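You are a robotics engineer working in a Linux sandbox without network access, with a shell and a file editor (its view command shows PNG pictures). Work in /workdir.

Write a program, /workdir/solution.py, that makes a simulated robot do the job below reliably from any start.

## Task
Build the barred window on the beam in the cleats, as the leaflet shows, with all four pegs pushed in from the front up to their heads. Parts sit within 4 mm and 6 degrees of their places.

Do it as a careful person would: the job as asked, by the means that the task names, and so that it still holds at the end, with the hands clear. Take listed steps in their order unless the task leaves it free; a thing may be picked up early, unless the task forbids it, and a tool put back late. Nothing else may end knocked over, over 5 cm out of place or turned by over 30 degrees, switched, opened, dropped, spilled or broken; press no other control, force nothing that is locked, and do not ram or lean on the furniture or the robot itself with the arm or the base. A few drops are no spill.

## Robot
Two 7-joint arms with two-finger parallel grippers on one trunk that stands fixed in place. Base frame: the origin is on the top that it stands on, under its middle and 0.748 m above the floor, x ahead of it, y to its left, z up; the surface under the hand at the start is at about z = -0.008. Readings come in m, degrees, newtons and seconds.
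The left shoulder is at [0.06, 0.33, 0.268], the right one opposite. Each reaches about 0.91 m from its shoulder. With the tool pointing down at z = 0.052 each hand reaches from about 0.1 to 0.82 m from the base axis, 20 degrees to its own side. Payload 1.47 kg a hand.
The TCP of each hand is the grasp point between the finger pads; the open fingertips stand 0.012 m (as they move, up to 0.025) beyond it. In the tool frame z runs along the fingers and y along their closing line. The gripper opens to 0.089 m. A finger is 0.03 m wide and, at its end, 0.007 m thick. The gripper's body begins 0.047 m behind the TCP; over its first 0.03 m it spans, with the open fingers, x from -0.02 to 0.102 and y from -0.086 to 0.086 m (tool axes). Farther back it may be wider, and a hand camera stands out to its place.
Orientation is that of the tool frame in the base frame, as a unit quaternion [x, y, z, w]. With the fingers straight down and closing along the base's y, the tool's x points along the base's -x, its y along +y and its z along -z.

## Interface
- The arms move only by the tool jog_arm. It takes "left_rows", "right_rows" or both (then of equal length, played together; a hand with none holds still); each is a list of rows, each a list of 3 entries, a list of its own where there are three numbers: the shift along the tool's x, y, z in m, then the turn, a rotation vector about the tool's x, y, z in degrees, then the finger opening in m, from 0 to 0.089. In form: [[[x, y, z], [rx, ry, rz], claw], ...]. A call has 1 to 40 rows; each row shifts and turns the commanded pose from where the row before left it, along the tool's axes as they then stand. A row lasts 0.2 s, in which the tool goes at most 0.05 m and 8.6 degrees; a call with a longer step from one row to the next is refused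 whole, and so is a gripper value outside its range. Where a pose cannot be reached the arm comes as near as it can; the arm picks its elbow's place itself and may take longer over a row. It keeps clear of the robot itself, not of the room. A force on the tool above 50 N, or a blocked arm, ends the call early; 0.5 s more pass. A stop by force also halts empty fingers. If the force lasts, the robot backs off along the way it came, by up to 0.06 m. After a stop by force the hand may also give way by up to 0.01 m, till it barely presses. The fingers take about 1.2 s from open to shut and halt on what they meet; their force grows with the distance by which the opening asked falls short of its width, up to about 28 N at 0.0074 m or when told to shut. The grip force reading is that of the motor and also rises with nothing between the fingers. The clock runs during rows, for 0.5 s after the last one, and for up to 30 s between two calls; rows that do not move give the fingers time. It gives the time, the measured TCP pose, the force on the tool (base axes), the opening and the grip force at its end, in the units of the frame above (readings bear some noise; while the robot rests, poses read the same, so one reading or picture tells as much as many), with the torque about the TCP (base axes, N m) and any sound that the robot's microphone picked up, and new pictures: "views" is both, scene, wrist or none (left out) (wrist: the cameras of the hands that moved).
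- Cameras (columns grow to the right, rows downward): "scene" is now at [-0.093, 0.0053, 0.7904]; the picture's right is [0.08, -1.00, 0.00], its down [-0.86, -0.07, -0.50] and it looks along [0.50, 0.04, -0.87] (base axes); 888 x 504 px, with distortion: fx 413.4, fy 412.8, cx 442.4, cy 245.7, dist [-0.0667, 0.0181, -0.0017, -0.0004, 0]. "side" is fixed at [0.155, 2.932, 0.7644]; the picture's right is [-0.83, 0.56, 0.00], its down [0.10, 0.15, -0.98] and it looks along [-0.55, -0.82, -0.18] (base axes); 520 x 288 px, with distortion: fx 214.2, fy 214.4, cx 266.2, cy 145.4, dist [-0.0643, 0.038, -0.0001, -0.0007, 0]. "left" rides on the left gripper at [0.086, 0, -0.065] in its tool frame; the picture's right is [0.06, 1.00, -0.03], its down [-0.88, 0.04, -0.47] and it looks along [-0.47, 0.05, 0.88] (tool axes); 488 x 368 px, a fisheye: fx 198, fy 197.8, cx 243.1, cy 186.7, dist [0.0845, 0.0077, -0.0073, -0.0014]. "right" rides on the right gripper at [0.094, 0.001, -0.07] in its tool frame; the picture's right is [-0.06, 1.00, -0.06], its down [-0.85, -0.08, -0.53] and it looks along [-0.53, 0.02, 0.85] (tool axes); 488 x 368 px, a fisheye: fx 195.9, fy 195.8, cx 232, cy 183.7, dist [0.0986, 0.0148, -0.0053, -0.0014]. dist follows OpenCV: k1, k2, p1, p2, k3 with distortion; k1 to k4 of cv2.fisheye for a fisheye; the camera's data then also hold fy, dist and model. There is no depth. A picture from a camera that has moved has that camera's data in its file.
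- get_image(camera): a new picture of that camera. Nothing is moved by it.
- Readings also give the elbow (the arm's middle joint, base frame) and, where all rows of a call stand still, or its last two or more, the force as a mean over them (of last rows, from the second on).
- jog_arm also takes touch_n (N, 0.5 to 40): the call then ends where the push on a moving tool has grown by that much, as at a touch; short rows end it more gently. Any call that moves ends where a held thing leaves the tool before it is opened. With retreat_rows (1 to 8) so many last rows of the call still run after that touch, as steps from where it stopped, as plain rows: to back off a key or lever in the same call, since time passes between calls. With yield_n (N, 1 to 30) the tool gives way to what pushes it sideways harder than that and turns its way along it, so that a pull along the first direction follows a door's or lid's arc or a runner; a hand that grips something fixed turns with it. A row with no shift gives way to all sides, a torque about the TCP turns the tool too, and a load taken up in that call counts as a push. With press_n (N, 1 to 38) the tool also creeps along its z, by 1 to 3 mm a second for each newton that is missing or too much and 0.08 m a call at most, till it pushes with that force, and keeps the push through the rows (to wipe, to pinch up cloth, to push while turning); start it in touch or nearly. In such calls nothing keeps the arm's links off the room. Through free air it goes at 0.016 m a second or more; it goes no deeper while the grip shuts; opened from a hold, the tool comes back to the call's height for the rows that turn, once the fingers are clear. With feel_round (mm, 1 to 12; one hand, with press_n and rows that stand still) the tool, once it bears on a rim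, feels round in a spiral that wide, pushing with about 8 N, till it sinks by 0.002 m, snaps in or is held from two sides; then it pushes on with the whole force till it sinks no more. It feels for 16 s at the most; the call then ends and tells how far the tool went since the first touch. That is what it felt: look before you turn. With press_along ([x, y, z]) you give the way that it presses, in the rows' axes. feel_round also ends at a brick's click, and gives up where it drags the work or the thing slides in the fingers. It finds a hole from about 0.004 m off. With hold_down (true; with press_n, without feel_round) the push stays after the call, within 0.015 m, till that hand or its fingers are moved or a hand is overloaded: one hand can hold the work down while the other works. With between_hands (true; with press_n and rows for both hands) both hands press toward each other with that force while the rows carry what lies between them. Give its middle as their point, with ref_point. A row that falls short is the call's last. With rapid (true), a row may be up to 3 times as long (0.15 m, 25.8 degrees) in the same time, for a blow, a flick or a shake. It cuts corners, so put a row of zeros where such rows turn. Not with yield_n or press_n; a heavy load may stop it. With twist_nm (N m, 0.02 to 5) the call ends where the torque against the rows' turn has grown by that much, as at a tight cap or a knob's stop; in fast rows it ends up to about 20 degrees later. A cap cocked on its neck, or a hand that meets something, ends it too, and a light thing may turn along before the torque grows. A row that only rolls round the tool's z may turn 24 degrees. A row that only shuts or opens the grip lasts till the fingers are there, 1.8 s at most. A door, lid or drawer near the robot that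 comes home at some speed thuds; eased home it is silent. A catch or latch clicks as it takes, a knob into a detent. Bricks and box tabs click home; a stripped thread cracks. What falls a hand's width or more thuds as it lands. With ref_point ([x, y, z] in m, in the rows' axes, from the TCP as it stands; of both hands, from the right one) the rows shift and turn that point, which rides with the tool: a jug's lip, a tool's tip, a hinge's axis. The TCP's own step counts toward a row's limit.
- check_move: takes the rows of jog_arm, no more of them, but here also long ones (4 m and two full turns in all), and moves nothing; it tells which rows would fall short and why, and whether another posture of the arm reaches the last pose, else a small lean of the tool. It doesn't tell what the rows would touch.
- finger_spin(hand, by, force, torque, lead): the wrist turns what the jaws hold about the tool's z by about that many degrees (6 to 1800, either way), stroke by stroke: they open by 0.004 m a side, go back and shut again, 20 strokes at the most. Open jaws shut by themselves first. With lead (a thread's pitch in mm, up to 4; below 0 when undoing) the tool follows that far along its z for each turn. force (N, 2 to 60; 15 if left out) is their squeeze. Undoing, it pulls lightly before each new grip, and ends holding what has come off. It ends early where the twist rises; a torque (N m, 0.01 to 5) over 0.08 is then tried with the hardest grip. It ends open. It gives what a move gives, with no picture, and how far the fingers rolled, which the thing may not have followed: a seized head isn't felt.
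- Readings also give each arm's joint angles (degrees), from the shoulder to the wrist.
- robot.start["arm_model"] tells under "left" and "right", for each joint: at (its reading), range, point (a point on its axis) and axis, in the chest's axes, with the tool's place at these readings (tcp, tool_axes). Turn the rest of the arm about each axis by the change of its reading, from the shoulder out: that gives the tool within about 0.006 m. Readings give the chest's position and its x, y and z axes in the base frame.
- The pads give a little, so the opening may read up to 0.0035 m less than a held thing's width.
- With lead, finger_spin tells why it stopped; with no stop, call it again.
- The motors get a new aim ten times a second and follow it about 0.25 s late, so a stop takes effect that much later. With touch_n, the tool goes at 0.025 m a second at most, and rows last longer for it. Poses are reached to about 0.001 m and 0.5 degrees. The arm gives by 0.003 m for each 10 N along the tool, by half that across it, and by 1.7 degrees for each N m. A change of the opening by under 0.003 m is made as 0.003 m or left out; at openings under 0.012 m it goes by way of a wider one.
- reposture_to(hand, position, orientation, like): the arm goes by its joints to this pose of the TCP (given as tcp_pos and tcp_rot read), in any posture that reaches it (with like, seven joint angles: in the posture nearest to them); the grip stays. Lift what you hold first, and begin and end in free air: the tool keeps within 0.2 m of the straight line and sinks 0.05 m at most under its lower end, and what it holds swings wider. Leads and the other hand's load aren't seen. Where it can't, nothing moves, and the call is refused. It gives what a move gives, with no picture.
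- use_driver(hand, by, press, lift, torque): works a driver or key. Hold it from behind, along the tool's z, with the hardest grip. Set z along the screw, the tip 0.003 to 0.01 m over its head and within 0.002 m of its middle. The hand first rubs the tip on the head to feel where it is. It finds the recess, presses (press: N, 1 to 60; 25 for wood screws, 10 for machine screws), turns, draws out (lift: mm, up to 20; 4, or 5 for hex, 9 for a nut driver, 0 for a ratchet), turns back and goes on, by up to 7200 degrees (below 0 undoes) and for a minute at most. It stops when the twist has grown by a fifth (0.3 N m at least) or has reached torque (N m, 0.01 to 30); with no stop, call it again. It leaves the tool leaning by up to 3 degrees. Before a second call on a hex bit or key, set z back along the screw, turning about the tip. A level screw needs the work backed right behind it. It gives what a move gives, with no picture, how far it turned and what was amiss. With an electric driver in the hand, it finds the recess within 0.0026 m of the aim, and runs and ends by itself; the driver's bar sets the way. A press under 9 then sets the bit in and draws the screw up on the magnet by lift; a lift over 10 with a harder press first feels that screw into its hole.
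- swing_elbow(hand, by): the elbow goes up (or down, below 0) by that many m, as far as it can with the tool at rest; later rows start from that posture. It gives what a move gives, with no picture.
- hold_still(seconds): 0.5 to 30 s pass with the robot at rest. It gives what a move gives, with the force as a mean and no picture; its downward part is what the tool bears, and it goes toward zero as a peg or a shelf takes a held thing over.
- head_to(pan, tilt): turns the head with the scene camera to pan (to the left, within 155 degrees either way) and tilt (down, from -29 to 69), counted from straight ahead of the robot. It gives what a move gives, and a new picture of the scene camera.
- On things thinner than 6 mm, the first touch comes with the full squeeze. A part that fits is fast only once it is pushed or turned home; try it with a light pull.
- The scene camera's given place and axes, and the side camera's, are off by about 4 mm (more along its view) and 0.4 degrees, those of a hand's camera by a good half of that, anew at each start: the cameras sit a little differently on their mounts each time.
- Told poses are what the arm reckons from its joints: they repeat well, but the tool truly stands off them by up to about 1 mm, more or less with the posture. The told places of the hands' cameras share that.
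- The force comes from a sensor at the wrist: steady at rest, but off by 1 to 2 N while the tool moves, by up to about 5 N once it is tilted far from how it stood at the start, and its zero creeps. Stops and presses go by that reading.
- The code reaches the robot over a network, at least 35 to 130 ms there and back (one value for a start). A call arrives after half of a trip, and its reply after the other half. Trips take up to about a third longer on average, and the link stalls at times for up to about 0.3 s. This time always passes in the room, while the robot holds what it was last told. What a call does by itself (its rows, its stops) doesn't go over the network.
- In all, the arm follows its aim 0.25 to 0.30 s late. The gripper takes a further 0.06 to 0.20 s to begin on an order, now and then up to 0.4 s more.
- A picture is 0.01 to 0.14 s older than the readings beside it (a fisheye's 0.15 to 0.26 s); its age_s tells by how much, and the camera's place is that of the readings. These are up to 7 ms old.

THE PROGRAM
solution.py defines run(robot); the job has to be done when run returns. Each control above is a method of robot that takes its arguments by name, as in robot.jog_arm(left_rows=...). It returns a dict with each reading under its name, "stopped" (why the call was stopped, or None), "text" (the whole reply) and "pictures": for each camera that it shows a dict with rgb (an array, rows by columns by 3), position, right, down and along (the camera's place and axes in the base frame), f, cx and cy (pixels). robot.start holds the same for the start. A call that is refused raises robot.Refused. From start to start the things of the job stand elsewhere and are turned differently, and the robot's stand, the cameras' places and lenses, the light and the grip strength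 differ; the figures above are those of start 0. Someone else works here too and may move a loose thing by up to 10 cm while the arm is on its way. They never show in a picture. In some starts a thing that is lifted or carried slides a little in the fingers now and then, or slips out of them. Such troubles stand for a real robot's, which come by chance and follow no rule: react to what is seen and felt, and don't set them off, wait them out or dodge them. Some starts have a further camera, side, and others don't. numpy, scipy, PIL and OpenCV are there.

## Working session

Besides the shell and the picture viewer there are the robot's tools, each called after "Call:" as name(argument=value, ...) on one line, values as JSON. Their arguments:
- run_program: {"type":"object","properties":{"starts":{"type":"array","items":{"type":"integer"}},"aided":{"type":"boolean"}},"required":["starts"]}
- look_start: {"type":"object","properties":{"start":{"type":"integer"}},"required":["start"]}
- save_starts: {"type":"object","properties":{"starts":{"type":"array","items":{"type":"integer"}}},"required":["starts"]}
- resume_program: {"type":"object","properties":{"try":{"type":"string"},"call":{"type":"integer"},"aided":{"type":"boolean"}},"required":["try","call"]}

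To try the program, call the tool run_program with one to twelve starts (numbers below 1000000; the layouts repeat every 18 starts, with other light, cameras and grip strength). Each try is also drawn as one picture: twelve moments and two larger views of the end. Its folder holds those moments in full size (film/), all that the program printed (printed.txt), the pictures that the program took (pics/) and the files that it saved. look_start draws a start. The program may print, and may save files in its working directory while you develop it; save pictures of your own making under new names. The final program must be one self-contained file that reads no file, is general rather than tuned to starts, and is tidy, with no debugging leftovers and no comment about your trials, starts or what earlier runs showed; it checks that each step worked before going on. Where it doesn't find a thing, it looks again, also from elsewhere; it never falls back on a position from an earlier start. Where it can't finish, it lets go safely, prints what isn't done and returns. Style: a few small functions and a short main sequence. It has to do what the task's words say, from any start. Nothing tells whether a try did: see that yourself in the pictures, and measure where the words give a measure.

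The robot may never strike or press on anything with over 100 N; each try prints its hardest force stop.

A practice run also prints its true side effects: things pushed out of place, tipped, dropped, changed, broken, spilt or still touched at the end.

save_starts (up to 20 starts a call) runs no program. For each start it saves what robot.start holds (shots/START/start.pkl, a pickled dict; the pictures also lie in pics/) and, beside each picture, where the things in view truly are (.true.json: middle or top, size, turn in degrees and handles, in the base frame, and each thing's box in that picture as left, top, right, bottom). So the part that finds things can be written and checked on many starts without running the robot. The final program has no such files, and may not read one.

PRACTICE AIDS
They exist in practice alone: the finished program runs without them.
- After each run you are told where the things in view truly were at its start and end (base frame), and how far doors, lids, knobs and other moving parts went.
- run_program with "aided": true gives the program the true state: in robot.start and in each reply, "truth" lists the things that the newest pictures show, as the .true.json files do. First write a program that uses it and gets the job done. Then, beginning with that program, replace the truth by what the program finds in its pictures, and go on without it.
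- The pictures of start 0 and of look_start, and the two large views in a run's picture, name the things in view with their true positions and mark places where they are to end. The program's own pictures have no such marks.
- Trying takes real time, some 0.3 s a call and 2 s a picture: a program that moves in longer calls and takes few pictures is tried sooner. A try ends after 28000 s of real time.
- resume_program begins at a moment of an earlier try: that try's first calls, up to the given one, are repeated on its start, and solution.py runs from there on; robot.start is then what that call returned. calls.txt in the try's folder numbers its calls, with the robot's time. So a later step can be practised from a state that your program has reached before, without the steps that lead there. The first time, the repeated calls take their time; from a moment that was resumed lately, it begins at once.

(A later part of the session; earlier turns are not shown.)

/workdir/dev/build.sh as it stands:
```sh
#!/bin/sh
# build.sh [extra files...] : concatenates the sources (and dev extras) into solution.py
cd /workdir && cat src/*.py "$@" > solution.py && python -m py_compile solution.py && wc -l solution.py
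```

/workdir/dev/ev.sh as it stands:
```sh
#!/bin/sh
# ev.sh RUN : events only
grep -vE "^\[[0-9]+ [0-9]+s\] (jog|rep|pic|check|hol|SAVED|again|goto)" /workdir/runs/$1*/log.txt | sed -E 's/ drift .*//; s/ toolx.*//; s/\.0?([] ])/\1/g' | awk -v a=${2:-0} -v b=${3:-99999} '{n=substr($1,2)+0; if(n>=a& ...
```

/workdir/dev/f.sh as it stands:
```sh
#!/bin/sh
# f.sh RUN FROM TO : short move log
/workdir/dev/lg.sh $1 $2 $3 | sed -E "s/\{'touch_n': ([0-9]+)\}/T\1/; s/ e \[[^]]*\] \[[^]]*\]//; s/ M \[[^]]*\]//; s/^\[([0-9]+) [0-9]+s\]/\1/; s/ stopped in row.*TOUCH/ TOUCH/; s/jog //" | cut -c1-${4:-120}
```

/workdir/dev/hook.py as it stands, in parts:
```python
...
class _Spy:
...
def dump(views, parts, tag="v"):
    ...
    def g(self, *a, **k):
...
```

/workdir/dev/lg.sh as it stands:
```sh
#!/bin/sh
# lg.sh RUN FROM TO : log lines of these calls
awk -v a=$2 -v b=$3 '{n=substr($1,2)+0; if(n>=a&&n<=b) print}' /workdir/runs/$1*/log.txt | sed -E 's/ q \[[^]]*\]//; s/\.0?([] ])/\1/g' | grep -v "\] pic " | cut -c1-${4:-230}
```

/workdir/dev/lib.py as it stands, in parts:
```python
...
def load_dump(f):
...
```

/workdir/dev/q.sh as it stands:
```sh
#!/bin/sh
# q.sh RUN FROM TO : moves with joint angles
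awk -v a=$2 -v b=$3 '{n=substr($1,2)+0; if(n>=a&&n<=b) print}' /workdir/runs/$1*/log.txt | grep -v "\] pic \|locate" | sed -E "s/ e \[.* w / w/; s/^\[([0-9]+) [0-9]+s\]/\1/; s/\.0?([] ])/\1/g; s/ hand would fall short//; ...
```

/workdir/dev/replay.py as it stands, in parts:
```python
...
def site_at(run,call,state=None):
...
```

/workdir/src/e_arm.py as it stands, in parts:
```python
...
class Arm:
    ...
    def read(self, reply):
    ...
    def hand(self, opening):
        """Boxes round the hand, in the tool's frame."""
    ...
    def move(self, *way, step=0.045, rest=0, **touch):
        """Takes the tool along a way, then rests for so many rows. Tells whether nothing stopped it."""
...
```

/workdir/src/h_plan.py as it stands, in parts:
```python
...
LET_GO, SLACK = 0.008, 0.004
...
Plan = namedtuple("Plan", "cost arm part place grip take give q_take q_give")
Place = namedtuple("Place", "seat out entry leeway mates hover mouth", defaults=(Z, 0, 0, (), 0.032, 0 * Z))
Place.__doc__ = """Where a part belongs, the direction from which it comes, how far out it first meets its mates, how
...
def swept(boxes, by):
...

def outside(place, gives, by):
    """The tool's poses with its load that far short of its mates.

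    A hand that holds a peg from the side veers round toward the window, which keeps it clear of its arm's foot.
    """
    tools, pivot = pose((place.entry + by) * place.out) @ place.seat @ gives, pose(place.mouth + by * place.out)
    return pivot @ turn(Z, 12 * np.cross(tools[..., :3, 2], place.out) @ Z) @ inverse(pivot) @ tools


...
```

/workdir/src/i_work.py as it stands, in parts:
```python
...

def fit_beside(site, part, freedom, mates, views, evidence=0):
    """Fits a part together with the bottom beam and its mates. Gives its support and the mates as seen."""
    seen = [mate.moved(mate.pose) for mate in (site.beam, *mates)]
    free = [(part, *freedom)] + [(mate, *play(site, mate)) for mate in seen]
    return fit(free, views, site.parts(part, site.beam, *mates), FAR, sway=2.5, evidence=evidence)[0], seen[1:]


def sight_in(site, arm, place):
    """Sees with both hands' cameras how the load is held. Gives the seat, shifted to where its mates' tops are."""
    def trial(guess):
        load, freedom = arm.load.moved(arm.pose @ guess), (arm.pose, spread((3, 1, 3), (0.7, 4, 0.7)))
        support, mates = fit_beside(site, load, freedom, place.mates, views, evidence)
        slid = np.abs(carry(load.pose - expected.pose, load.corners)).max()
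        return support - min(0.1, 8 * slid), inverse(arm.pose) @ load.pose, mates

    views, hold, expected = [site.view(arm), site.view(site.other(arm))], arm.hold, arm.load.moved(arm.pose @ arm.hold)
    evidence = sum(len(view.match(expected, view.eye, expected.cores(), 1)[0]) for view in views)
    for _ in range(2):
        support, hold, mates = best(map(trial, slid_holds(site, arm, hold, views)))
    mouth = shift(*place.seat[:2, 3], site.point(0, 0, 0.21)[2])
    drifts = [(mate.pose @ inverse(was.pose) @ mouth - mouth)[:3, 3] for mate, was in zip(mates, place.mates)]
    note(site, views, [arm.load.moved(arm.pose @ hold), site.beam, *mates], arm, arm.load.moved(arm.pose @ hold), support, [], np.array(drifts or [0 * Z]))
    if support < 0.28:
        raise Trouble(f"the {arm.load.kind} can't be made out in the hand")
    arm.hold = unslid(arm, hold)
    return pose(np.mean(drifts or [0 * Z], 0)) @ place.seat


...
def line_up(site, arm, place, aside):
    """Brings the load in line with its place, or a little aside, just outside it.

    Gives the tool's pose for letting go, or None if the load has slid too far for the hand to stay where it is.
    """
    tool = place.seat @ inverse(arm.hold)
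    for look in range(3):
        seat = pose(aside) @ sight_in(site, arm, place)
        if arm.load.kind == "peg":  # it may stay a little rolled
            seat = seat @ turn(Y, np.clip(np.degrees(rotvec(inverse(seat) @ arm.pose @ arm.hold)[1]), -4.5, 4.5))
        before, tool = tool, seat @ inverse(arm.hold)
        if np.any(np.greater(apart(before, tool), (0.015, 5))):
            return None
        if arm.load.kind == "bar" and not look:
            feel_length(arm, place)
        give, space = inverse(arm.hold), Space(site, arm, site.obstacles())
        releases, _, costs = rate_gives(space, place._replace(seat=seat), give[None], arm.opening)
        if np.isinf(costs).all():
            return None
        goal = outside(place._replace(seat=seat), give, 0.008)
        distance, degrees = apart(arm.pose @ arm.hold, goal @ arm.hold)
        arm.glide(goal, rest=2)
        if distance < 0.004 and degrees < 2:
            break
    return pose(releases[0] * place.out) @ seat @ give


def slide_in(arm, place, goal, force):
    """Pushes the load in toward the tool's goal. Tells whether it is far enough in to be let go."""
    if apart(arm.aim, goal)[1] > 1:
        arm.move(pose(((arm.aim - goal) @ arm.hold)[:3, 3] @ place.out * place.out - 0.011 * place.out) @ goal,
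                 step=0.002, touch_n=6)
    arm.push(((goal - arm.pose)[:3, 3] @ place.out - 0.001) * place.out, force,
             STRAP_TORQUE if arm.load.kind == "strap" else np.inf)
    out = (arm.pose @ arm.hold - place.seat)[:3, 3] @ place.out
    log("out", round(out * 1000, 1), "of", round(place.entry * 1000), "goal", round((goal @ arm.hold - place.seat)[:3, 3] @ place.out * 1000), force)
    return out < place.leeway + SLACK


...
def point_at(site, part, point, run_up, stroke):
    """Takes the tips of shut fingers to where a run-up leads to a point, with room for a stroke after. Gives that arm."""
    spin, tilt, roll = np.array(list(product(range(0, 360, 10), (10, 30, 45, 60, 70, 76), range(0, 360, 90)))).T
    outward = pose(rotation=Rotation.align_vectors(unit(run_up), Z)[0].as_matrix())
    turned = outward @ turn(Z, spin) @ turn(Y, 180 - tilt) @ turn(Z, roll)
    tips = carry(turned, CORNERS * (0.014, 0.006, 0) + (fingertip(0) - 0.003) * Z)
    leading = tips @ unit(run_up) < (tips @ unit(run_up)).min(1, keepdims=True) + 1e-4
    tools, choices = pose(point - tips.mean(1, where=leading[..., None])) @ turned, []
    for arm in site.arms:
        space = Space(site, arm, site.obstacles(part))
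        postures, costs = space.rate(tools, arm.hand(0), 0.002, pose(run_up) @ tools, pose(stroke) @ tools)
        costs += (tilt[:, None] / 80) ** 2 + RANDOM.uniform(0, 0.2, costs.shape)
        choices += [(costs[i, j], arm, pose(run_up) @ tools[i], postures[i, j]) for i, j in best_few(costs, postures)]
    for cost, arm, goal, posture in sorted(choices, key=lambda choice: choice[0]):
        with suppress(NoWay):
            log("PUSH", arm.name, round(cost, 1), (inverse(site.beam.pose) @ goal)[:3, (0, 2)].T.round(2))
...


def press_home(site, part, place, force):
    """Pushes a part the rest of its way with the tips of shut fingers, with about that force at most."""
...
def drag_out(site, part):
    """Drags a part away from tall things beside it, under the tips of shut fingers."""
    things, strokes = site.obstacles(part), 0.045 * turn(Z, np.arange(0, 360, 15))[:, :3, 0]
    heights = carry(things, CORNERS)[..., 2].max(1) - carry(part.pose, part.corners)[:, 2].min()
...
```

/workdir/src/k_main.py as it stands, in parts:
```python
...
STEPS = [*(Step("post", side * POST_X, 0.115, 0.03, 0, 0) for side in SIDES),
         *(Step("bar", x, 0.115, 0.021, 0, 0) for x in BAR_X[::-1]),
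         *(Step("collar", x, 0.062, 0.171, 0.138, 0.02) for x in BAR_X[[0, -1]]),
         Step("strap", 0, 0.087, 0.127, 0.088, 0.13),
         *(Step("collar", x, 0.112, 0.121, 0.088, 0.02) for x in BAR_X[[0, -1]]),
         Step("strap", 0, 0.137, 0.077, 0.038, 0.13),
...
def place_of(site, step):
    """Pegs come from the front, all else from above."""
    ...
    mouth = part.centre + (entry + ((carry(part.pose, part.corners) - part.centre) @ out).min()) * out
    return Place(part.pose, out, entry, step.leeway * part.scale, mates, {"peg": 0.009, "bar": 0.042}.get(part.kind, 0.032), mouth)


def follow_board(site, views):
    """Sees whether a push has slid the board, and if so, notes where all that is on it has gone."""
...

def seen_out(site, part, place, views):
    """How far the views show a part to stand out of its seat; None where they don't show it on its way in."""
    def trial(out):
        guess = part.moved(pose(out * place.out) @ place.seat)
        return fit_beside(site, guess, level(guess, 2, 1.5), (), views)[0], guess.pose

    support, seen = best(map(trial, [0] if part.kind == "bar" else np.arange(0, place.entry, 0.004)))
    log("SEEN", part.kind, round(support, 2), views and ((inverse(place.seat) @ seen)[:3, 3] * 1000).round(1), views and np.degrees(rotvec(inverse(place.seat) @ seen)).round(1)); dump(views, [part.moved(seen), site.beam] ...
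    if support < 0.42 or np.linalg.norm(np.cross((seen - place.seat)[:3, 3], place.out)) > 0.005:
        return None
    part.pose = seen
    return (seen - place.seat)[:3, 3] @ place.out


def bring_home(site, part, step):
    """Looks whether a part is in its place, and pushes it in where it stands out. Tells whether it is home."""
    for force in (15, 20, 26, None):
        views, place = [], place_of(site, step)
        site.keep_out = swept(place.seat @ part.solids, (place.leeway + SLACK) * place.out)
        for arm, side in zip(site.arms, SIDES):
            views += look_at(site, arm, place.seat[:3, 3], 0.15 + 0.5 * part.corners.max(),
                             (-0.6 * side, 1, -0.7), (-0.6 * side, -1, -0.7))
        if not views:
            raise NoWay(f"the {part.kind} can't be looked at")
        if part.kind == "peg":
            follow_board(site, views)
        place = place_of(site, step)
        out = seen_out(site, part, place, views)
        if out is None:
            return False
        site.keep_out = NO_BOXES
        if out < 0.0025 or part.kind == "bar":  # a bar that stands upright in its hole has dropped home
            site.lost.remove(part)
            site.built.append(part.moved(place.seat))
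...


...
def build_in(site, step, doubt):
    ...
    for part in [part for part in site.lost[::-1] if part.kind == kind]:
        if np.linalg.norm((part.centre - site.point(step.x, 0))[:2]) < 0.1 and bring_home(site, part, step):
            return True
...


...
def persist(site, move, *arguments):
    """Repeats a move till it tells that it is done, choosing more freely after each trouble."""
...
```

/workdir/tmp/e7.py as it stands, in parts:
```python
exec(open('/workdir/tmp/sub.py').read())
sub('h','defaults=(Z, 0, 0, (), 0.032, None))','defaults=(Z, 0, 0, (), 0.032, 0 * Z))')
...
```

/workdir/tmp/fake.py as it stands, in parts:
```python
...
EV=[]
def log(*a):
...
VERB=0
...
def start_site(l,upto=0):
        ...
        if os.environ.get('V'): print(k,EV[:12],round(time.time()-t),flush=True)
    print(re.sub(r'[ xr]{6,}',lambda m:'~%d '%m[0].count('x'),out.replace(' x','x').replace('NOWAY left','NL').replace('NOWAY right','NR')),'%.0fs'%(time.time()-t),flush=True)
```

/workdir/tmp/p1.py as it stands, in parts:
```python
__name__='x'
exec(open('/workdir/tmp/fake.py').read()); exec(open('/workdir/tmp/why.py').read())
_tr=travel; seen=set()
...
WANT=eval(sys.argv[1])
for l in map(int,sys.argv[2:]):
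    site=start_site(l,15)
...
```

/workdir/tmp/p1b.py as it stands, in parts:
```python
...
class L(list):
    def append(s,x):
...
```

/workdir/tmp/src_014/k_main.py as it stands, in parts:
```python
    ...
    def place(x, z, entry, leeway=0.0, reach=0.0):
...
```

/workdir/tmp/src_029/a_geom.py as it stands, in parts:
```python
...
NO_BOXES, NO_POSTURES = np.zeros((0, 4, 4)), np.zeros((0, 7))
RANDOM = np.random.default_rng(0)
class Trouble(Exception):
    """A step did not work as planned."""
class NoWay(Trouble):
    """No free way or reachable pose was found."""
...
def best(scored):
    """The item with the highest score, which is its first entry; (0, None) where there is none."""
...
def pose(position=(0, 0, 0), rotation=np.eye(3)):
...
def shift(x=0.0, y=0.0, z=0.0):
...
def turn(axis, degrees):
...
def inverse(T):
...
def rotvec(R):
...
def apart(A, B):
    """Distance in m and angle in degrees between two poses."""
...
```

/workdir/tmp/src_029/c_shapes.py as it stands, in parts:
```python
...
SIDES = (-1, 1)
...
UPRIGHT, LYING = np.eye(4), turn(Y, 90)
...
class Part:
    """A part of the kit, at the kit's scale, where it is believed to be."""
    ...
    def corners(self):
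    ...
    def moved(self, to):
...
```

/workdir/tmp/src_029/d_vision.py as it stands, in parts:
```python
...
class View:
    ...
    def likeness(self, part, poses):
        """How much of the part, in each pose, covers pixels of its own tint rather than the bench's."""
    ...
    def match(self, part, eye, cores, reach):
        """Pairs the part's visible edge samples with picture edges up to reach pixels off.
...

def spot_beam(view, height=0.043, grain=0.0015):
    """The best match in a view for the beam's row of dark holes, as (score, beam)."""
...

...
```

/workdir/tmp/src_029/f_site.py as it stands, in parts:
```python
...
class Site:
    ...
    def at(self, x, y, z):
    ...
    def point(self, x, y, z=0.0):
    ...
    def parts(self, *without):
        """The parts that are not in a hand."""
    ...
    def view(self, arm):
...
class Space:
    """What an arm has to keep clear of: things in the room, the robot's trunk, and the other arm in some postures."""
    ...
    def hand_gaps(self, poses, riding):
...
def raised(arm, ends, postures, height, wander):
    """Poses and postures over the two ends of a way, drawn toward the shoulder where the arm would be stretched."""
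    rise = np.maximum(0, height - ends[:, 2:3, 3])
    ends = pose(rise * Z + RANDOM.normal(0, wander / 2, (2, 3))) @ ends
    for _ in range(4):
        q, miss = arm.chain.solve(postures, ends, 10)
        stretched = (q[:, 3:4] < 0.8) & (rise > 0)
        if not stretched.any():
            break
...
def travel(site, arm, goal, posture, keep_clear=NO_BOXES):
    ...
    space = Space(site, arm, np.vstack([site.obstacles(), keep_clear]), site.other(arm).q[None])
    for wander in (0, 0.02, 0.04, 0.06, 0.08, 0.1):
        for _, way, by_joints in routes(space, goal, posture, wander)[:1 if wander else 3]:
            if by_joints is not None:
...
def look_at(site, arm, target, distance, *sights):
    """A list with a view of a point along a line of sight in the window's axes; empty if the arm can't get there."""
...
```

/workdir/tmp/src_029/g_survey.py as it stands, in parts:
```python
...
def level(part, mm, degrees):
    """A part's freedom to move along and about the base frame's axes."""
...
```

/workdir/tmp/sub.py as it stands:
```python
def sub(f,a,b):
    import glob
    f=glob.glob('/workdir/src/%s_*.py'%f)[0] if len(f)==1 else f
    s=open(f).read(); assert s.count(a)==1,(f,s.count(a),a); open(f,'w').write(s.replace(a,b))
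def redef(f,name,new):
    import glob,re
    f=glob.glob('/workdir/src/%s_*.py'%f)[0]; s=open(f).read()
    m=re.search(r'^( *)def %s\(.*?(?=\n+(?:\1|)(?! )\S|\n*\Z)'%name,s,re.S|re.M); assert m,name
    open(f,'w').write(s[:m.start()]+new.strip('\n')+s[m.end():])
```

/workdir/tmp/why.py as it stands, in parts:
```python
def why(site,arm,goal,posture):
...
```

View /workdir/tmp/m.png

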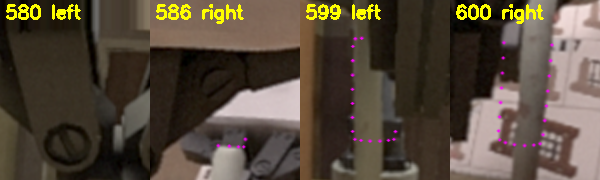

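```bash
cd /workdir && cat > tmp/c3.py <<'EOF'
exec(open('/workdir/dev/replay.py').read())
from collections import defaultdict
R=defaultdict(list)
for run in sys.argv[1:]:
    for f in sorted(glob.glob('/workdir/runs/%s/c_*.pkl'%run)):
        n=int(f[-8:-4]); views,parts,allp,tools=load_dump(f); part=parts[0]; site=site_at(run,n-1); step=STEPS[len(site.built)]
        if step.kind!=part.kind: continue
        site.beam=parts[1]; site.loose=[]; site.built=allp[1:]; place=place_of(site,step)
        cores=np.vstack([p.cores() for p in allp])
        count=lambda p:sum(len(v.match(p,v.eye,np.vstack([cores,p.cores()]),1)[0]) for v in views)
        ev=count(part.moved(place.seat)); g=part.moved(part.pose)
        s=fit_beside(site,g,level(g,2,1.5),(),views,ev)[0]
        like=np.max([v.likeness(part,g.pose) for v in views])
        fake=(run,part.kind) in(('029_start76','collar'),) and 580<n<610 or run=='029_start62' and part.kind=='strap' and n!=723 or run=='029_start76' and n==252
        R[part.kind,fake].append((round(s,2),round(like,2),ev))
for k,v in sorted(R.items()):
    v=np.array(v); print(k,len(v),'support',np.sort(v[:,0])[::-1 if k[1] else 1][:6],'like',np.sort(v[:,1])[::-1 if k[1] else 1][:6],'n',np.sort(v[:,2])[:4])
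EOF
export OMP_NUM_THREADS=1; python tmp/c3.py 029_start76 029_start62 029_start68 029_start53 029_start61 029_start52 029_start63
```

```text
('bar', False) 42 support [0.73 0.73 0.74 0.76 0.76 0.76] like [0.33 0.34 0.35 0.39 0.39 0.42] n [77. 78. 78. 79.]
('bar', True) 1 support [0.2] like [0.16] n [99.]
('collar', False) 28 support [0.66 0.71 0.71 0.72 0.72 0.76] like [0.45 0.56 0.63 0.69 0.69 0.7 ] n [69. 69. 69. 69.]
('collar', True) 9 support [0.3  0.28 0.27 0.26 0.26 0.21] like [0.83 0.81 0.52 0.51 0.41 0.39] n [72. 72. 72. 72.]
('peg', False) 43 support [0.45 0.54 0.56 0.61 0.62 0.63] like [0.05 0.06 0.11 0.12 0.13 0.14] n [36. 36. 44. 52.]
('post', False) 14 support [0.79 0.79 0.8  0.81 0.82 0.82] like [0.89 0.91 0.97 0.98 0.99 1.  ] n [165. 167. 169. 171.]
('strap', False) 13 support [0.7  0.72 0.75 0.78 0.79 0.8 ] like [0.66 0.7  0.74 0.74 0.84 0.89] n [199. 202. 202. 204.]
('strap', True) 14 support [0.39 0.39 0.37 0.36 0.36 0.35] like [0.33 0.33 0.31 0.28 0.27 0.27] n [199. 200. 204. 204.]
('top beam', False) 6 support [0.9  0.91 0.91 0.91 0.91 0.93] like [0.77 0.97 0.98 1.   1.   1.  ] n [216. 216. 216. 216.]
```

```bash
cd /workdir && dev/ev.sh 029_start61 700 840 | grep -E "take|sight|out|PLAN" | cut -c1-110; dev/f.sh 029_start61 739 752 | cut -c1-110; python dev/crop.py 2 240 240 6 runs/029_start61/t_07[12]*.pkl runs/029_start61/t_07[12]*.pkl runs/029_start61/v_0735.pkl runs/029_start61/v_0738.pkl runs/029_start61/v_074*.pkl runs/029_start61/v_0774.pkl runs/029_start61/v_0785.pkl
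```

```text
[700 1278s] out 17 of 117 goal 18 7
[708 1289s] PLAN collar left cost 2.8 from [0.171 -0.057 0.022] to [0.104 0 0.109] tilts 30 30
[718 1324s] take collar 0.56 [0.9 -0.7 -0.2] 0.2
[735 1346s] sight collar 0.51 [] dhold [-3.5 0.7 0.3] [0.8 4.6 -0.6]
[738 1348s] sight collar 0.68 [] dhold [-2.4 -0.1 0.6] [0.1 4 -0.1]
[741 1350s] sight collar 0.69 [] dhold [-1.5 -0.1 0.5] [0.2 2.7 -0.1]
[765 1373s] out 117.6 of 117 goal 43 7
[774 1384s] sight collar 0.74 [] dhold [6.2 0.6 -2.2] [-0.3 -10.1 0.2]
[782 1395s] sight collar 0.66 [] dhold [0 -0.1 -0.3] [0.4 0.3 -0.3]
[785 1397s] sight collar 0.6 [] dhold [-2.8 -0.4 1.1] [-0.4 5.2 0.3]
[793 1408s] sight collar 0.71 [] dhold [-1.7 -0.2 0.9] [-0.1 2.1 0.1]
[796 1410s] sight collar 0.69 [] dhold [-0.5 -0 1] [-0.1 0.7 0]
[820 1433s] out 112.1 of 117 goal 57 10
[833 1447s] sight collar 0.57 [] dhold [-0.2 0.1 -0.6] [0 -0.8 -0]
[836 1449s] sight collar 0.72 [] dhold [4.5 0.5 -1.3] [0.2 -6.1 -0.2]
739 left 3 p [105.4 -13.3 264.1] t39 F [-0.2 1.5 -0.3] w 19.2
741 sight collar 0.69 [] dhold [-1.5 -0.1 0.5] [0.2 2.7 -0.1] drift [[-0.1 1.3 1]]
742 left 3 p [105.2 -13.4 263.9] t41 F [-0.3 1.5 -0.6] w 19.2
743 left 40 T3 p [105 -13.4 255.6] t41 F [-0.1 1.3 0.6] w 19.2 TOUCH
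744 left 1 T40 p [105.2 -13.5 255.6] t41 F [-0.3 1.3 2.9] w 19.2
745 left 1 T40 p [104.8 -13.2 255.5] t41 F [-0.2 1.2 4.1] w 19.2
746 left 1 T40 p [105 -14.2 255.6] t41 F [-0.2 1.4 5.2] w 19.2
747 left 1 T40 p [105 -13.9 255.6] t41 F [-0.3 1.3 6.3] w 19.2
748 left 1 T40 p [105.9 -12.2 255.5] t41 F [-0.4 1.4 4.1] w 19.2
749 left 1 T40 p [106.9 -13.7 255.6] t41 F [-0.3 1.3 3.6] w 19.2
750 left 1 T40 p [105.1 -16.1 255.5] t41 F [-0.3 1.6 2.8] w 19.2
751 left 1 T40 p [103.2 -15.2 255.6] t41 F [0.1 1.3 3] w 19.2
752 left 1 T40 p [102.9 -11.9 255.7] t41 F [-0.2 1 2.7] w 19.2
```

View /workdir/tmp/m.png

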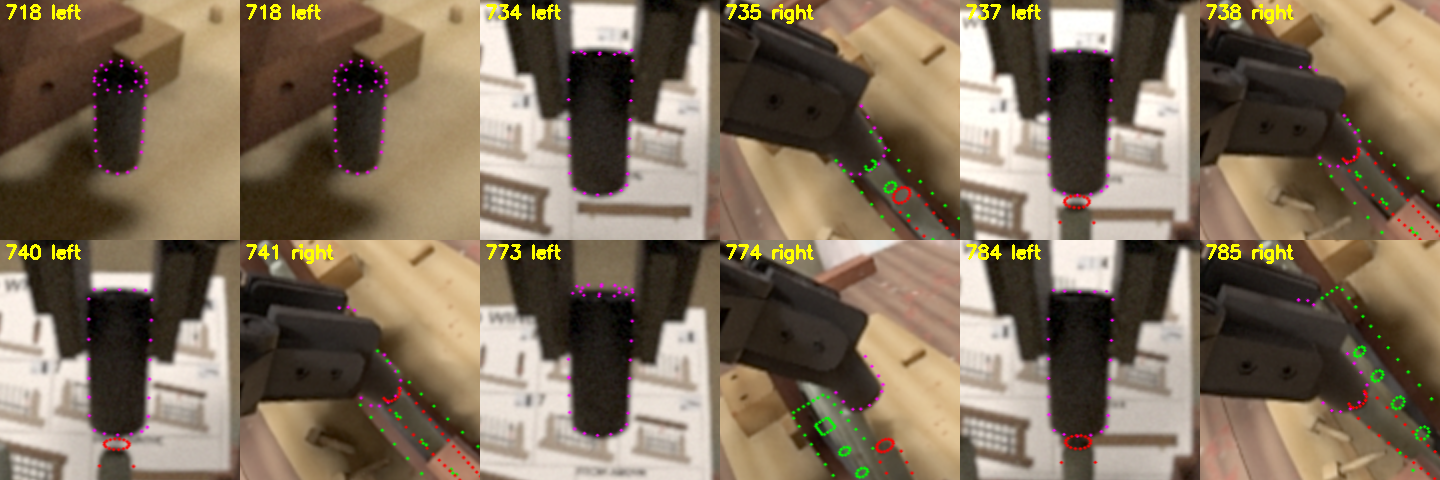

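```bash
cd /workdir && awk '/goto/{g=$0} /\] sight/{if(g!=""){split(g,a," "); print FILENAME, $1, $4, a[4],a[5],a[6]}; g=""}' runs/029_start*/log.txt | sed 's/runs.029_start//; s/.log.txt//' | sort -k6 -n -r | head -14 | tr '\n' ';'; echo; awk '/goto/{g=$0} /\] sight/{if(g!=""){split(g,a," "); print a[6]}; g=""}' runs/029_start*/log.txt | sort -n | awk '{v[NR]=$1} END{print NR, v[int(NR/2)], v[int(NR*.8)]}'; dev/q.sh 029_start61 723 735 | cut -c1-150
```

```text
52 [972 peg left 0.9 3.7;68 [820 peg left 2.1 3.6;76 [1092 peg right 0.4 3.5;61 [1041 peg right 0.0 2.6;68 [1032 peg left 0.2 2.4;53 [834 peg right 0.1 2.4;76 [1201 peg left 0.8 2.3;61 [782 collar right 0.9 2.3;61 [735 collar right 0.8 2.3;53 [907 peg right 0.2 2.3;53 [712 strap right 0.1 2.3;53 [1118 peg left 0.2 2.3;52 [1115 peg right 0.5 2.3;68 [1144 peg left 0.6 2.2;
149 1.2 1.8
723 jog left 1 p [164 -61.2 109.5] t31 w19.2 q [69 30 8 104 -43 22 -120]
723 goto right 0.3 0 165 62
725 jog left 6 p [164 -61.3 372.5] t31 w19.2 q [62 17 22 82 -24 56 -142]
726 rep left 0 p [104.4 -7.8 371.9] t30 w19.2 q [81 24 -1 68 -29 80 -104]
728 jog left 4 p [104 -7.9 289.8] t30 w19.2 q [79 22 -1 83 -31 68 -97]
728 goto right 0.8 2.3 380 33
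730 jog right 1 p [497.7 -243.4 361.4] t0 w26.2 q [12 -83 -35 117 -50 132 -172]
731 rep right 0 p [178.5 77.8 308] t10 w26.2 q [91 -89 -39 134 -53 113 -154]
733 jog right 3 p [179.3 77.7 308.2] t11 w26.2 q [91 -89 -38 134 -53 113 -154]
735 sight collar 0.51 [] dhold [-3.5 0.7 0.3] [0.8 4.6 -0.6] drift [[-0.2 0.3 0.1]]
```

```bash
cd /workdir && cat > tmp/e8.py <<'EOF'
exec(open('/workdir/tmp/sub.py').read())
sub('i','''            seat = seat @ turn(Y, np.clip(np.degrees(rotvec(inverse(seat) @ arm.pose @ arm.hold)[1]), -4.5, 4.5))
''','''            arm.hold = arm.hold @ turn(Y, np.clip(np.degrees(rotvec(inverse(arm.pose @ arm.hold) @ seat)[1]), -4, 4))
''')
sub('i','''    evidence = sum(len(view.match(expected, view.eye, expected.cores(), 1)[0]) for view in views)
''','''    evidence = in_sight(expected, views)
''')
sub('i','''def fit_beside(site, part, freedom, mates, views, evidence=0):''','''def fit_beside(site, part, freedom, mates, views, evidence):''')
sub('d','''def spot_beam(''','''def in_sight(part, views, others=()):
    """How many of a part's edge samples the views should show."""
    cores = np.vstack([each.cores() for each in (part, *others)])
    return sum(len(view.match(part, view.eye, cores, 1)[0]) for view in views)


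def spot_beam(''')
redef('k','seen_out','''def seen_out(site, part, place, views):
    """How far the views show a part to stand out of its seat; None where they don't show it on its way in."""
    def trial(out):
        guess = part.moved(pose(out * place.out) @ place.seat)
        return fit_beside(site, guess, level(guess, 2, 1.5), (), views, evidence)[0], guess.pose

    evidence = in_sight(part.moved(place.seat), views, site.parts())
    support, seen = best(map(trial, [0] if part.kind == "bar" else np.arange(0, place.entry, 0.004)))
    log("SEEN", part.kind, round(support, 2), views and ((inverse(place.seat) @ seen)[:3, 3] * 1000).round(1), views and np.degrees(rotvec(inverse(place.seat) @ seen)).round(1)); dump(views, [part.moved(seen), site.beam], "c")
    out, aside = offsets(seen, place)
    if support < (0.45 if part.kind == "peg" else 0.52) or aside > 0.005:
        return None
    part.pose = seen
    return out


def inspect(site, part, step):
    """Looks with both hands, if need be twice, how far a part stands out of its seat; None if it isn't there."""
    for slant in (0.6, RANDOM.uniform(-0.8, 0.1)):
        views, place = [], place_of(site, step)
        site.keep_out = swept(place.seat @ part.solids, (place.leeway + SLACK) * place.out)
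        for arm, side in zip(site.arms, SIDES):
            views += look_at(site, arm, place.seat[:3, 3], 0.15 + 0.5 * part.corners.max(),
                             (-slant * side, 1, -0.7), (-slant * side, -1, -0.7))
        if not views:
            raise NoWay(f"the {part.kind} can't be looked at")
        if part.kind == "peg":
            follow_board(site, views)
        if (out := seen_out(site, part, place_of(site, step), views)) is not None:
            site.keep_out = NO_BOXES
            return out
    return None
''')
redef('k','bring_home','''def bring_home(site, part, step):
    """Looks whether a part that was let go is in its place, and pushes it in. Tells whether it is home."""
    out, aside = offsets(part.pose, place_of(site, step))
    if aside > 0.04 or (part.kind == "peg" and out > step.entry * part.scale):
        return False
    for force in (15, 20, 26, None):
        out, place = inspect(site, part, step), place_of(site, step)
        if out is None:
            return False
        if out < 0.0025 or part.kind == "bar":  # a bar that stands upright in its hole has dropped home
            site.lost.remove(part)
            site.built.append(part.moved(place.seat))
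            return True
        if force:
            press_home(site, part, place, force)
    raise Trouble(f"a {part.kind} won't go home")
''')
sub('k','''        if np.linalg.norm((part.centre - site.point(step.x, 0))[:2]) < 0.1 and bring_home(site, part, step):''','''        if bring_home(site, part, step):''')
sub('h','''def outside(''','''def offsets(at, place):
    """How far a pose lies out of a seat, and how far to the side of the way in."""
    offset = (at - place.seat)[:3, 3]
    return offset @ place.out, np.linalg.norm(np.cross(offset, place.out))


def outside(''')
sub('i','''    out = (arm.pose @ arm.hold - place.seat)[:3, 3] @ place.out
''','''    out = offsets(arm.pose @ arm.hold, place)[0]
''')
sub('i','''        arm.move(pose(((arm.aim - goal) @ arm.hold)[:3, 3] @ place.out * place.out - 0.011 * place.out) @ goal,
                 step=0.002, touch_n=6)
''','''        to_go = ((arm.aim - goal) @ arm.hold)[:3, 3] @ place.out
        arm.move(pose((to_go - 0.011) * place.out) @ goal, step=0.002, touch_n=6)
''')
sub('i','''    if apart(arm.aim, goal)[1] > 1:
''','''    if apart(arm.aim, goal)[1] > 1:  # a hand that has veered comes round as the peg's tip enters
''')
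EOF
python tmp/e8.py; sed -i 's/\boffsets(/out_and_aside(/g' src/h_plan.py src/i_work.py src/k_main.py; dev/build.sh dev/hook.py; cat > tmp/d3.py <<'EOF'
__name__='x'
exec(open('/workdir/tmp/fake.py').read()); VERB=1
SITE=site=site_at('029_start62',866); part=[p for p in site.loose if p.kind=='strap'][0]
for y in (0.076,0.06,0.042):
    part.pose=site.at(0,y,0.003); EV.clear()
    try: drag_out(site,part); print(y,[e for e in EV if 'PUSH' in e],[(inverse(site.beam.pose)@a.aim@shift(z=0.024))[:3,3].round(3) for a in site.arms])
    except Trouble as t: print(y,t,EV)
EOF
export OMP_NUM_THREADS=1; python tmp/d3.py & K=15 timeout 500 python tmp/fake.py 029_start73 029_start61; wait
```

```text
1932 solution.py
0.076 ['PUSH left 1.0 [[-0.93 -0.37 -0.  ]\n [ 0.18 -0.47 -0.87]]'] [array([-0.049,  0.114,  0.038]), array([0.538, 0.16 , 0.335])]
0.06 ['PUSH left 1.0 [[ 0.99 -0.15  0.  ]\n [-0.07 -0.49 -0.87]]'] [array([-0.014,  0.096,  0.038]), array([0.538, 0.16 , 0.335])]
0.042 the strap can't be reached []
029_start73 n=4: | 15pe R9.2(17,12,g1.5)stop L4.7(52,52,g1.3)~12 NRx NR | 16pe R4.1(51,52,g1.3) NR NR !the peg can't be brought to its place as it is held L6.4(52,52,g1.3) NO WATCHER NO WATCHER | 17pe R3.5(12,0) | 18pe R2.1(11,12)xxxxx 84s
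029_start61 n=4: | 16pe R6.0(52,52,g1.3) NR NR !the peg can't be brought to its place as it is held R6.8(52,52,g1.3)xxxx NL~5 NL~9 NLx NL | 18pe L4.3(12,12) NL !there is no free way L4.6(27,25,g2.2) NR NR NR 106s
```

```bash
cd /workdir && sed -i 's/for l in map(int,sys.argv\[2:\]):/for l in [int(a) if a.isdigit() else a for a in sys.argv[2:]]:/' tmp/p1.py; export OMP_NUM_THREADS=1; python tmp/p1.py "[('029_start73',16),('029_start61',16)]" 029_start73 029_start61 & cat > tmp/d3.py <<'EOF'
__name__='x'
exec(open('/workdir/tmp/fake.py').read()); VERB=1
SITE=site=site_at('029_start62',866); part=[p for p in site.loose if p.kind=='strap'][0]
_pa=point_at
def point_at(site,part,p,r,s): print('stroke',(s@site.beam.pose[:3,:3]).round(3)); return _pa(site,part,p,r,s)
for y in (0.042,0.042,0.039,-0.042):
    part.pose=site.at(0,y,0.003); EV.clear()
    try: drag_out(site,part); print(y,[e for e in EV if 'PUSH' in e])
    except Trouble as t: print(y,t,EV)
EOF
python tmp/d3.py; wait
```

```text
stroke [-0.001  0.045 -0.   ]
0.042 the strap can't be reached []
stroke [-0.001  0.045 -0.   ]
0.042 the strap can't be reached []
stroke [-0.001  0.045 -0.   ]
0.039 the strap can't be reached []
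stroke [-0.043 -0.013 -0.   ]
-0.042 the strap can't be reached []
('029_start73', 16, 'bring') carry_out right other [-64. -11.   3. 106.] [0.27 0.69 0.37]
from [ 85 29 -33 166 -40 -69 5.] [0.18 0.04 0.07] z [-0 0.8 -0.6] to [ 40 31 -12 165 -56 -66 -12.] [ 0.2 -0.02 0.05] z [-0.1 0.8 -0.6]
0 gap 1 (18,8) at 6/10 room 30 at 0/6 [ 71 42 -39 163 -63 -82 -4.]
0.18 gap -8 (18,8) at 14/29 room 30 at 0/10 [ 76 45 -43 163 -62 -86 -2.]
0.26 gap -3 (18,8) at 41/54 room -84 at 12/16 [ 118 -75 -123 161 -121 14 4.]
0.33 gap -3 (18,8) at 60/73 fails in rise
0.44 gap -3 (18,8) at 95/108 room -83 at 27/30 [ 113 -82 -124 163 -117 21 -5.]
('029_start61', 16, 'bring') carry_out right other [  2. -11.  -2. 106.] [0.48 0.33 0.37]
from [ 75 -11 10 170 -96 45 153.] [ 0.21 -0.06 0.07] z [ 0.7 0.3 -0.6] to [ -42 -6 -4 168 41 64 -165.] [ 0.2 -0.34 0.05] z [-0 0.8 -0.6]
0 gap -91 (20,8) at 36/66 room -20 at 23/31 [ 23 -38 -90 169 -11 60 -133.]
0.18 gap -57 (21,8) at 38/80 room 10 at 22/31 [ 13 -104 -108 163 -59 101 -88.]
0.26 gap -39 (22,8) at 36/88 room 20 at 27/32 [ 11 -110 -109 162 -60 106 -85.]
0.33 gap -11 (22,8) at 46/97 room 20 at 30/33 [ 11 -110 -109 162 -60 106 -85.]
0.44 gap -4 (22,8) at 98/111 room 20 at 33/35 [ 11 -110 -109 162 -60 106 -85.]
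('029_start61', 16, 'go_to_best') watch left other [-31.  -6. -19. 168.] [ 0.2  -0.34  0.05]
from [ 95 14 -13 71 160 -51 -149.] [ 0.2 -0.23 0.44] z [ 0.4 -0.6 -0.7] to [ 87 32 -1 133 34 -35 -10.] [ 0.22 -0.23 0.07] z [ 0.4 -0.6 -0.7]
0 gap -42 (30,18) at 30/43 room -77 at 13/16 [150 66 -69 123 132 23 -68.]
0.18 gap -13 (30,18) at 22/38 fails after 6/8 [137 25 -55 118 93 -14 -61.]
0.26 gap 6 (30,18) at 21/33 room -71 at 9/10 [140 51 -59 118 143 12 -93.]
0.33 gap 6 (30,18) at 21/33 room -70 at 11/12 [139 50 -59 118 144 11 -94.]
0.44 gap 6 (30,18) at 22/34 room -70 at 10/11 [140 50 -59 118 144 12 -93.]
```

```bash
cd /workdir && cat > tmp/d3.py <<'EOF'
__name__='x'
exec(open('/workdir/tmp/fake.py').read()); VERB=1
SITE=site=site_at('029_start62',866); part=[p for p in site.loose if p.kind=='strap'][0]
_r=Space.rate
def rate(self,goals,hand,m,*ap):
    if len(ap)==2:
        g=self.hand_gaps(np.array([goals,*ap]),hand); print(self.arm.name,[(g[k].reshape(36,6,4).max((0,2))*1000).round(1) for k in range(3)],(g.min(0)>m).sum(),np.isfinite(_r(self,goals,hand,m,*ap)[1]).sum())
    return _r(self,goals,hand,m,*ap)
Space.rate=rate
for y in (0.042,0.06):
    part.pose=site.at(0,y,0.003); EV.clear()
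    try: drag_out(site,part); print(y,[e for e in EV if 'PUSH' in e])
    except Trouble as t: print(y,t,EV)
EOF
python tmp/d3.py
```

```text
left [array([ -9.7,   1.4,   3.1,  -0.5,  -5.2, -16.6]), array([-4.5,  6.6,  9.8,  9.9,  9.5,  9.5]), array([  2.8,   2.8,   3.1,   2.7,  -5.2, -16.6])] 0 0
right [array([ -9.7,   1.4,   3.1,  -0.5,  -5.2, -16.6]), array([-4.5,  6.6,  9.8,  9.9,  9.5,  9.5]), array([  2.8,   2.8,   3.1,   2.7,  -5.2, -16.6])] 0 0
0.042 the strap can't be reached []
left [array([  1.4,   2.8,   3.1,   2.7,  -5.2, -16.6]), array([ 6.8, 21.3, 22.8, 25.6, 19.1, 17.8]), array([  2.8,   2.8,   3.1,   2.7,  -5.2, -16.6])] 52 81
right [array([  1.4,   2.8,   3.1,   2.7,  -5.2, -16.6]), array([ 6.8, 21.3, 22.8, 25.6, 19.1, 17.8]), array([  2.8,   2.8,   3.1,   2.7,  -5.2, -16.6])] 51 28
0.06 ['PUSH left 1.0 [[-0.99  0.15 -0.  ]\n [-0.07 -0.49 -0.87]]']
```

```bash
cd /workdir && cat > tmp/e9.py <<'EOF'
exec(open('/workdir/tmp/sub.py').read())
sub('i','(10, 30, 45, 60, 70, 76)','(10, 25, 35, 45, 60, 70, 76)')
sub('i','arm.hand(0), 0.002, pose(run_up)','arm.hand(0), 0.001, pose(run_up)')
sub('i','0.045 * turn(Z, np.arange(0, 360, 15))','RANDOM.uniform(0.025, 0.05) * turn(Z, np.arange(0, 360, 15))')
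sub('f','''    """Poses and postures over the two ends of a way, drawn toward the shoulder where the arm would be stretched."""
    rise = np.maximum(0, height - ends[:, 2:3, 3])
    ends = pose(rise * Z + RANDOM.normal(0, wander / 2, (2, 3))) @ ends
''','''    """Poses and postures over the two ends of a way, drawn toward the shoulder where the arm would be stretched.

    With wander they lie a little aside, and toward the back of the hand.
    """
    rise, back = np.maximum(0, height - ends[:, 2:3, 3]), bool(wander) * RANDOM.uniform(0, 0.5, (2, 1))
    ends = pose(rise * (Z - back * ends[:, :3, 2] * (1, 1, 0)) + RANDOM.normal(0, wander / 2, (2, 3))) @ ends
''')
sub('f','''    for wander in (0, 0.02, 0.04, 0.06, 0.08, 0.1):
''','''    for wander in np.linspace(0, 0.1, 16 if arm.load else 7):
''')
sub('h','''"seat out entry leeway mates hover mouth", defaults=(Z, 0, 0, (), 0.032, 0 * Z))''','''"seat out entry leeway mates hover mouth veer", defaults=(Z, 0, 0, (), 0.032, 0 * Z, 0))''')
sub('h','turn(Z, 12 * np.cross','turn(Z, place.veer * np.cross')
sub('k','''    return Place(part.pose, out, entry, step.leeway * part.scale, mates, {"peg": 0.009, "bar": 0.042}.get(part.kind, 0.032), mouth)
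''','''    cramped = min(np.linalg.norm(mouth - arm.stem[0, :3]) for arm in site.arms) < 0.23
    hover = {"peg": 0.009, "bar": 0.042}.get(part.kind, 0.032)
    return Place(part.pose, out, entry, step.leeway * part.scale, mates, hover, mouth, 12 * cramped)
''')
EOF
python tmp/e9.py; dev/build.sh dev/hook.py; cat > tmp/d3.py <<'EOF'
__name__='x'
exec(open('/workdir/tmp/fake.py').read()); VERB=1
SITE=site=site_at('029_start62',866); part=[p for p in site.loose if p.kind=='strap'][0]
for kind,y,z,R in [('strap',0.042,.003,UPRIGHT),('strap',0.039,.003,UPRIGHT),('strap',-0.042,.003,UPRIGHT),('bar',0.032,.006,LYING),('bar',0.04,.006,LYING),('collar',0.036,.01,LYING),('peg',0.034,.008,turn(Z,90))]:
    part.kind=kind; part.pose=site.at(0,y,z)@R; n=0
    for _ in range(3):
        EV.clear()
        try: drag_out(site,part); n+=1
        except Trouble as t: pass
    print(kind,y,n)
EOF
export OMP_NUM_THREADS=1; python tmp/d3.py & K=15 timeout 500 python tmp/fake.py 029_start73 029_start61 1 7; wait
```

```text
1937 solution.py
strap 0.042 3
strap 0.039 3
strap -0.042 0
bar 0.032 0
bar 0.04 3
collar 0.036 0
peg 0.034 0
029_start73 n=4: | 15pe R9.2(17,12,g1.5)stopx L4.7(52,52,g1.3)xx NR~18 NR rx | 16pe R4.4(51,52,g1.3)~4 | 17pe R3.5(12,0) | 18pe R2.1(11,12) NL 70s
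029_start61 n=4: | 16pe R6.0(52,52,g1.3)xxx | 18pe L4.3(12,12) NL !there is no free way L4.6(27,25,g2.2) NR NR NR NR NR NR NR NR 106s
1 n=4: | 15pe R8.5(26,25,g2.2)stop L4.5(52,52,g1.3)xxxx NRxx NRxxx NRxx NRxxxx NRxxx | 16pe R4.4(52,52,g1.3)~5 | 17pe R3.3(14,0) | 18pe R2.1(10,12) NLx 67s
7 n=4: | 15pe L2.7(18,20)x NR~3 | 16pe R6.1(52,52,g1.3) NR NR !the peg can't be brought to its place as it is heldx NR NR NR NRxxx NR NRxx NR~5 L11.0(13,0)stop~12 R7.4(52,52,g1.3)x NL~7 NL~5 | 17pe L2.3(13,12)xxxx | 18pe R3.5(0,0) 150s
```

```bash
cd /workdir && export OMP_NUM_THREADS=1; cat > tmp/p3.py <<'EOF'
# repeats one step of one layout with several seeds
__name__='x'
exec(open('/workdir/tmp/fake.py').read()); exec(open('/workdir/tmp/why.py').read())
_tr=travel
def travel(site,arm,goal,posture,*a):
    try: _tr(site,arm,goal,posture,*a)
    except NoWay:
        if arm.load:
            if os.environ.get('W'): why(site,arm,goal,posture)
            raise TimeoutError
        raise
for l,k in eval(sys.argv[1]):
  for seed in range(int(sys.argv[2])):
    RANDOM=np.random.default_rng(seed); site=start_site(l,15); EV.clear()
    for step in STEPS[15:k]:
        site.loose.remove(RANDOM.choice([p for p in site.loose if p.kind=='peg'])); site.built.append(Part('peg',place_of(site,step).seat,site.beam.scale))
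    try: persist(site,build_in,STEPS[k])
    except TimeoutError: EV.append('ABORT')
    print(l,k,seed,re.sub(r'[ xr]{6,}',lambda m:'~%d '%m[0].count('x'),' '.join(EV).replace(' x','x').replace('NOWAY left','NL').replace('NOWAY right','NR')),flush=True)
EOF
(W=1 timeout 560 python tmp/p3.py "[(7,16)]" 6 > tmp/o1.txt 2>&1 & W=1 timeout 560 python tmp/p3.py "[('029_start61',16)]" 6 > tmp/o2.txt 2>&1; wait); cat tmp/o1.txt tmp/o2.txt | grep -v -E "^0.(18|26|33) "
```

```text
7 16 0 R6.1(52,52,g1.3)~10 
7 16 1 R6.1(52,52,g1.3)~6 
7 16 2 R6.1(52,52,g1.3)~7 poorview6.3
7 16 3 R6.1(52,52,g1.3)~11 NR~6 NLxx
7 16 4 R6.1(52,52,g1.3)~8 NL~8 NL~10 NRx NRxxxx NRxx NR
7 16 5 R6.1(52,52,g1.3)~14 NR r
029_start61 16 0 R6.0(52,52,g1.3)~12 
029_start61 16 1 R6.0(52,52,g1.3)~7 
029_start61 16 2 R6.0(52,52,g1.3)~11 
029_start61 16 3 R6.0(52,52,g1.3)~9 NL~11 
029_start61 16 4 R6.0(52,52,g1.3)~8 NLx
029_start61 16 5 R6.0(52,52,g1.3)~10 NR NR
```

```bash
cd /workdir && dev/build.sh dev/hook.py; (cd tmp; python ../solution.py); cp -r src tmp/src_033
```

```text
1937 solution.py
```

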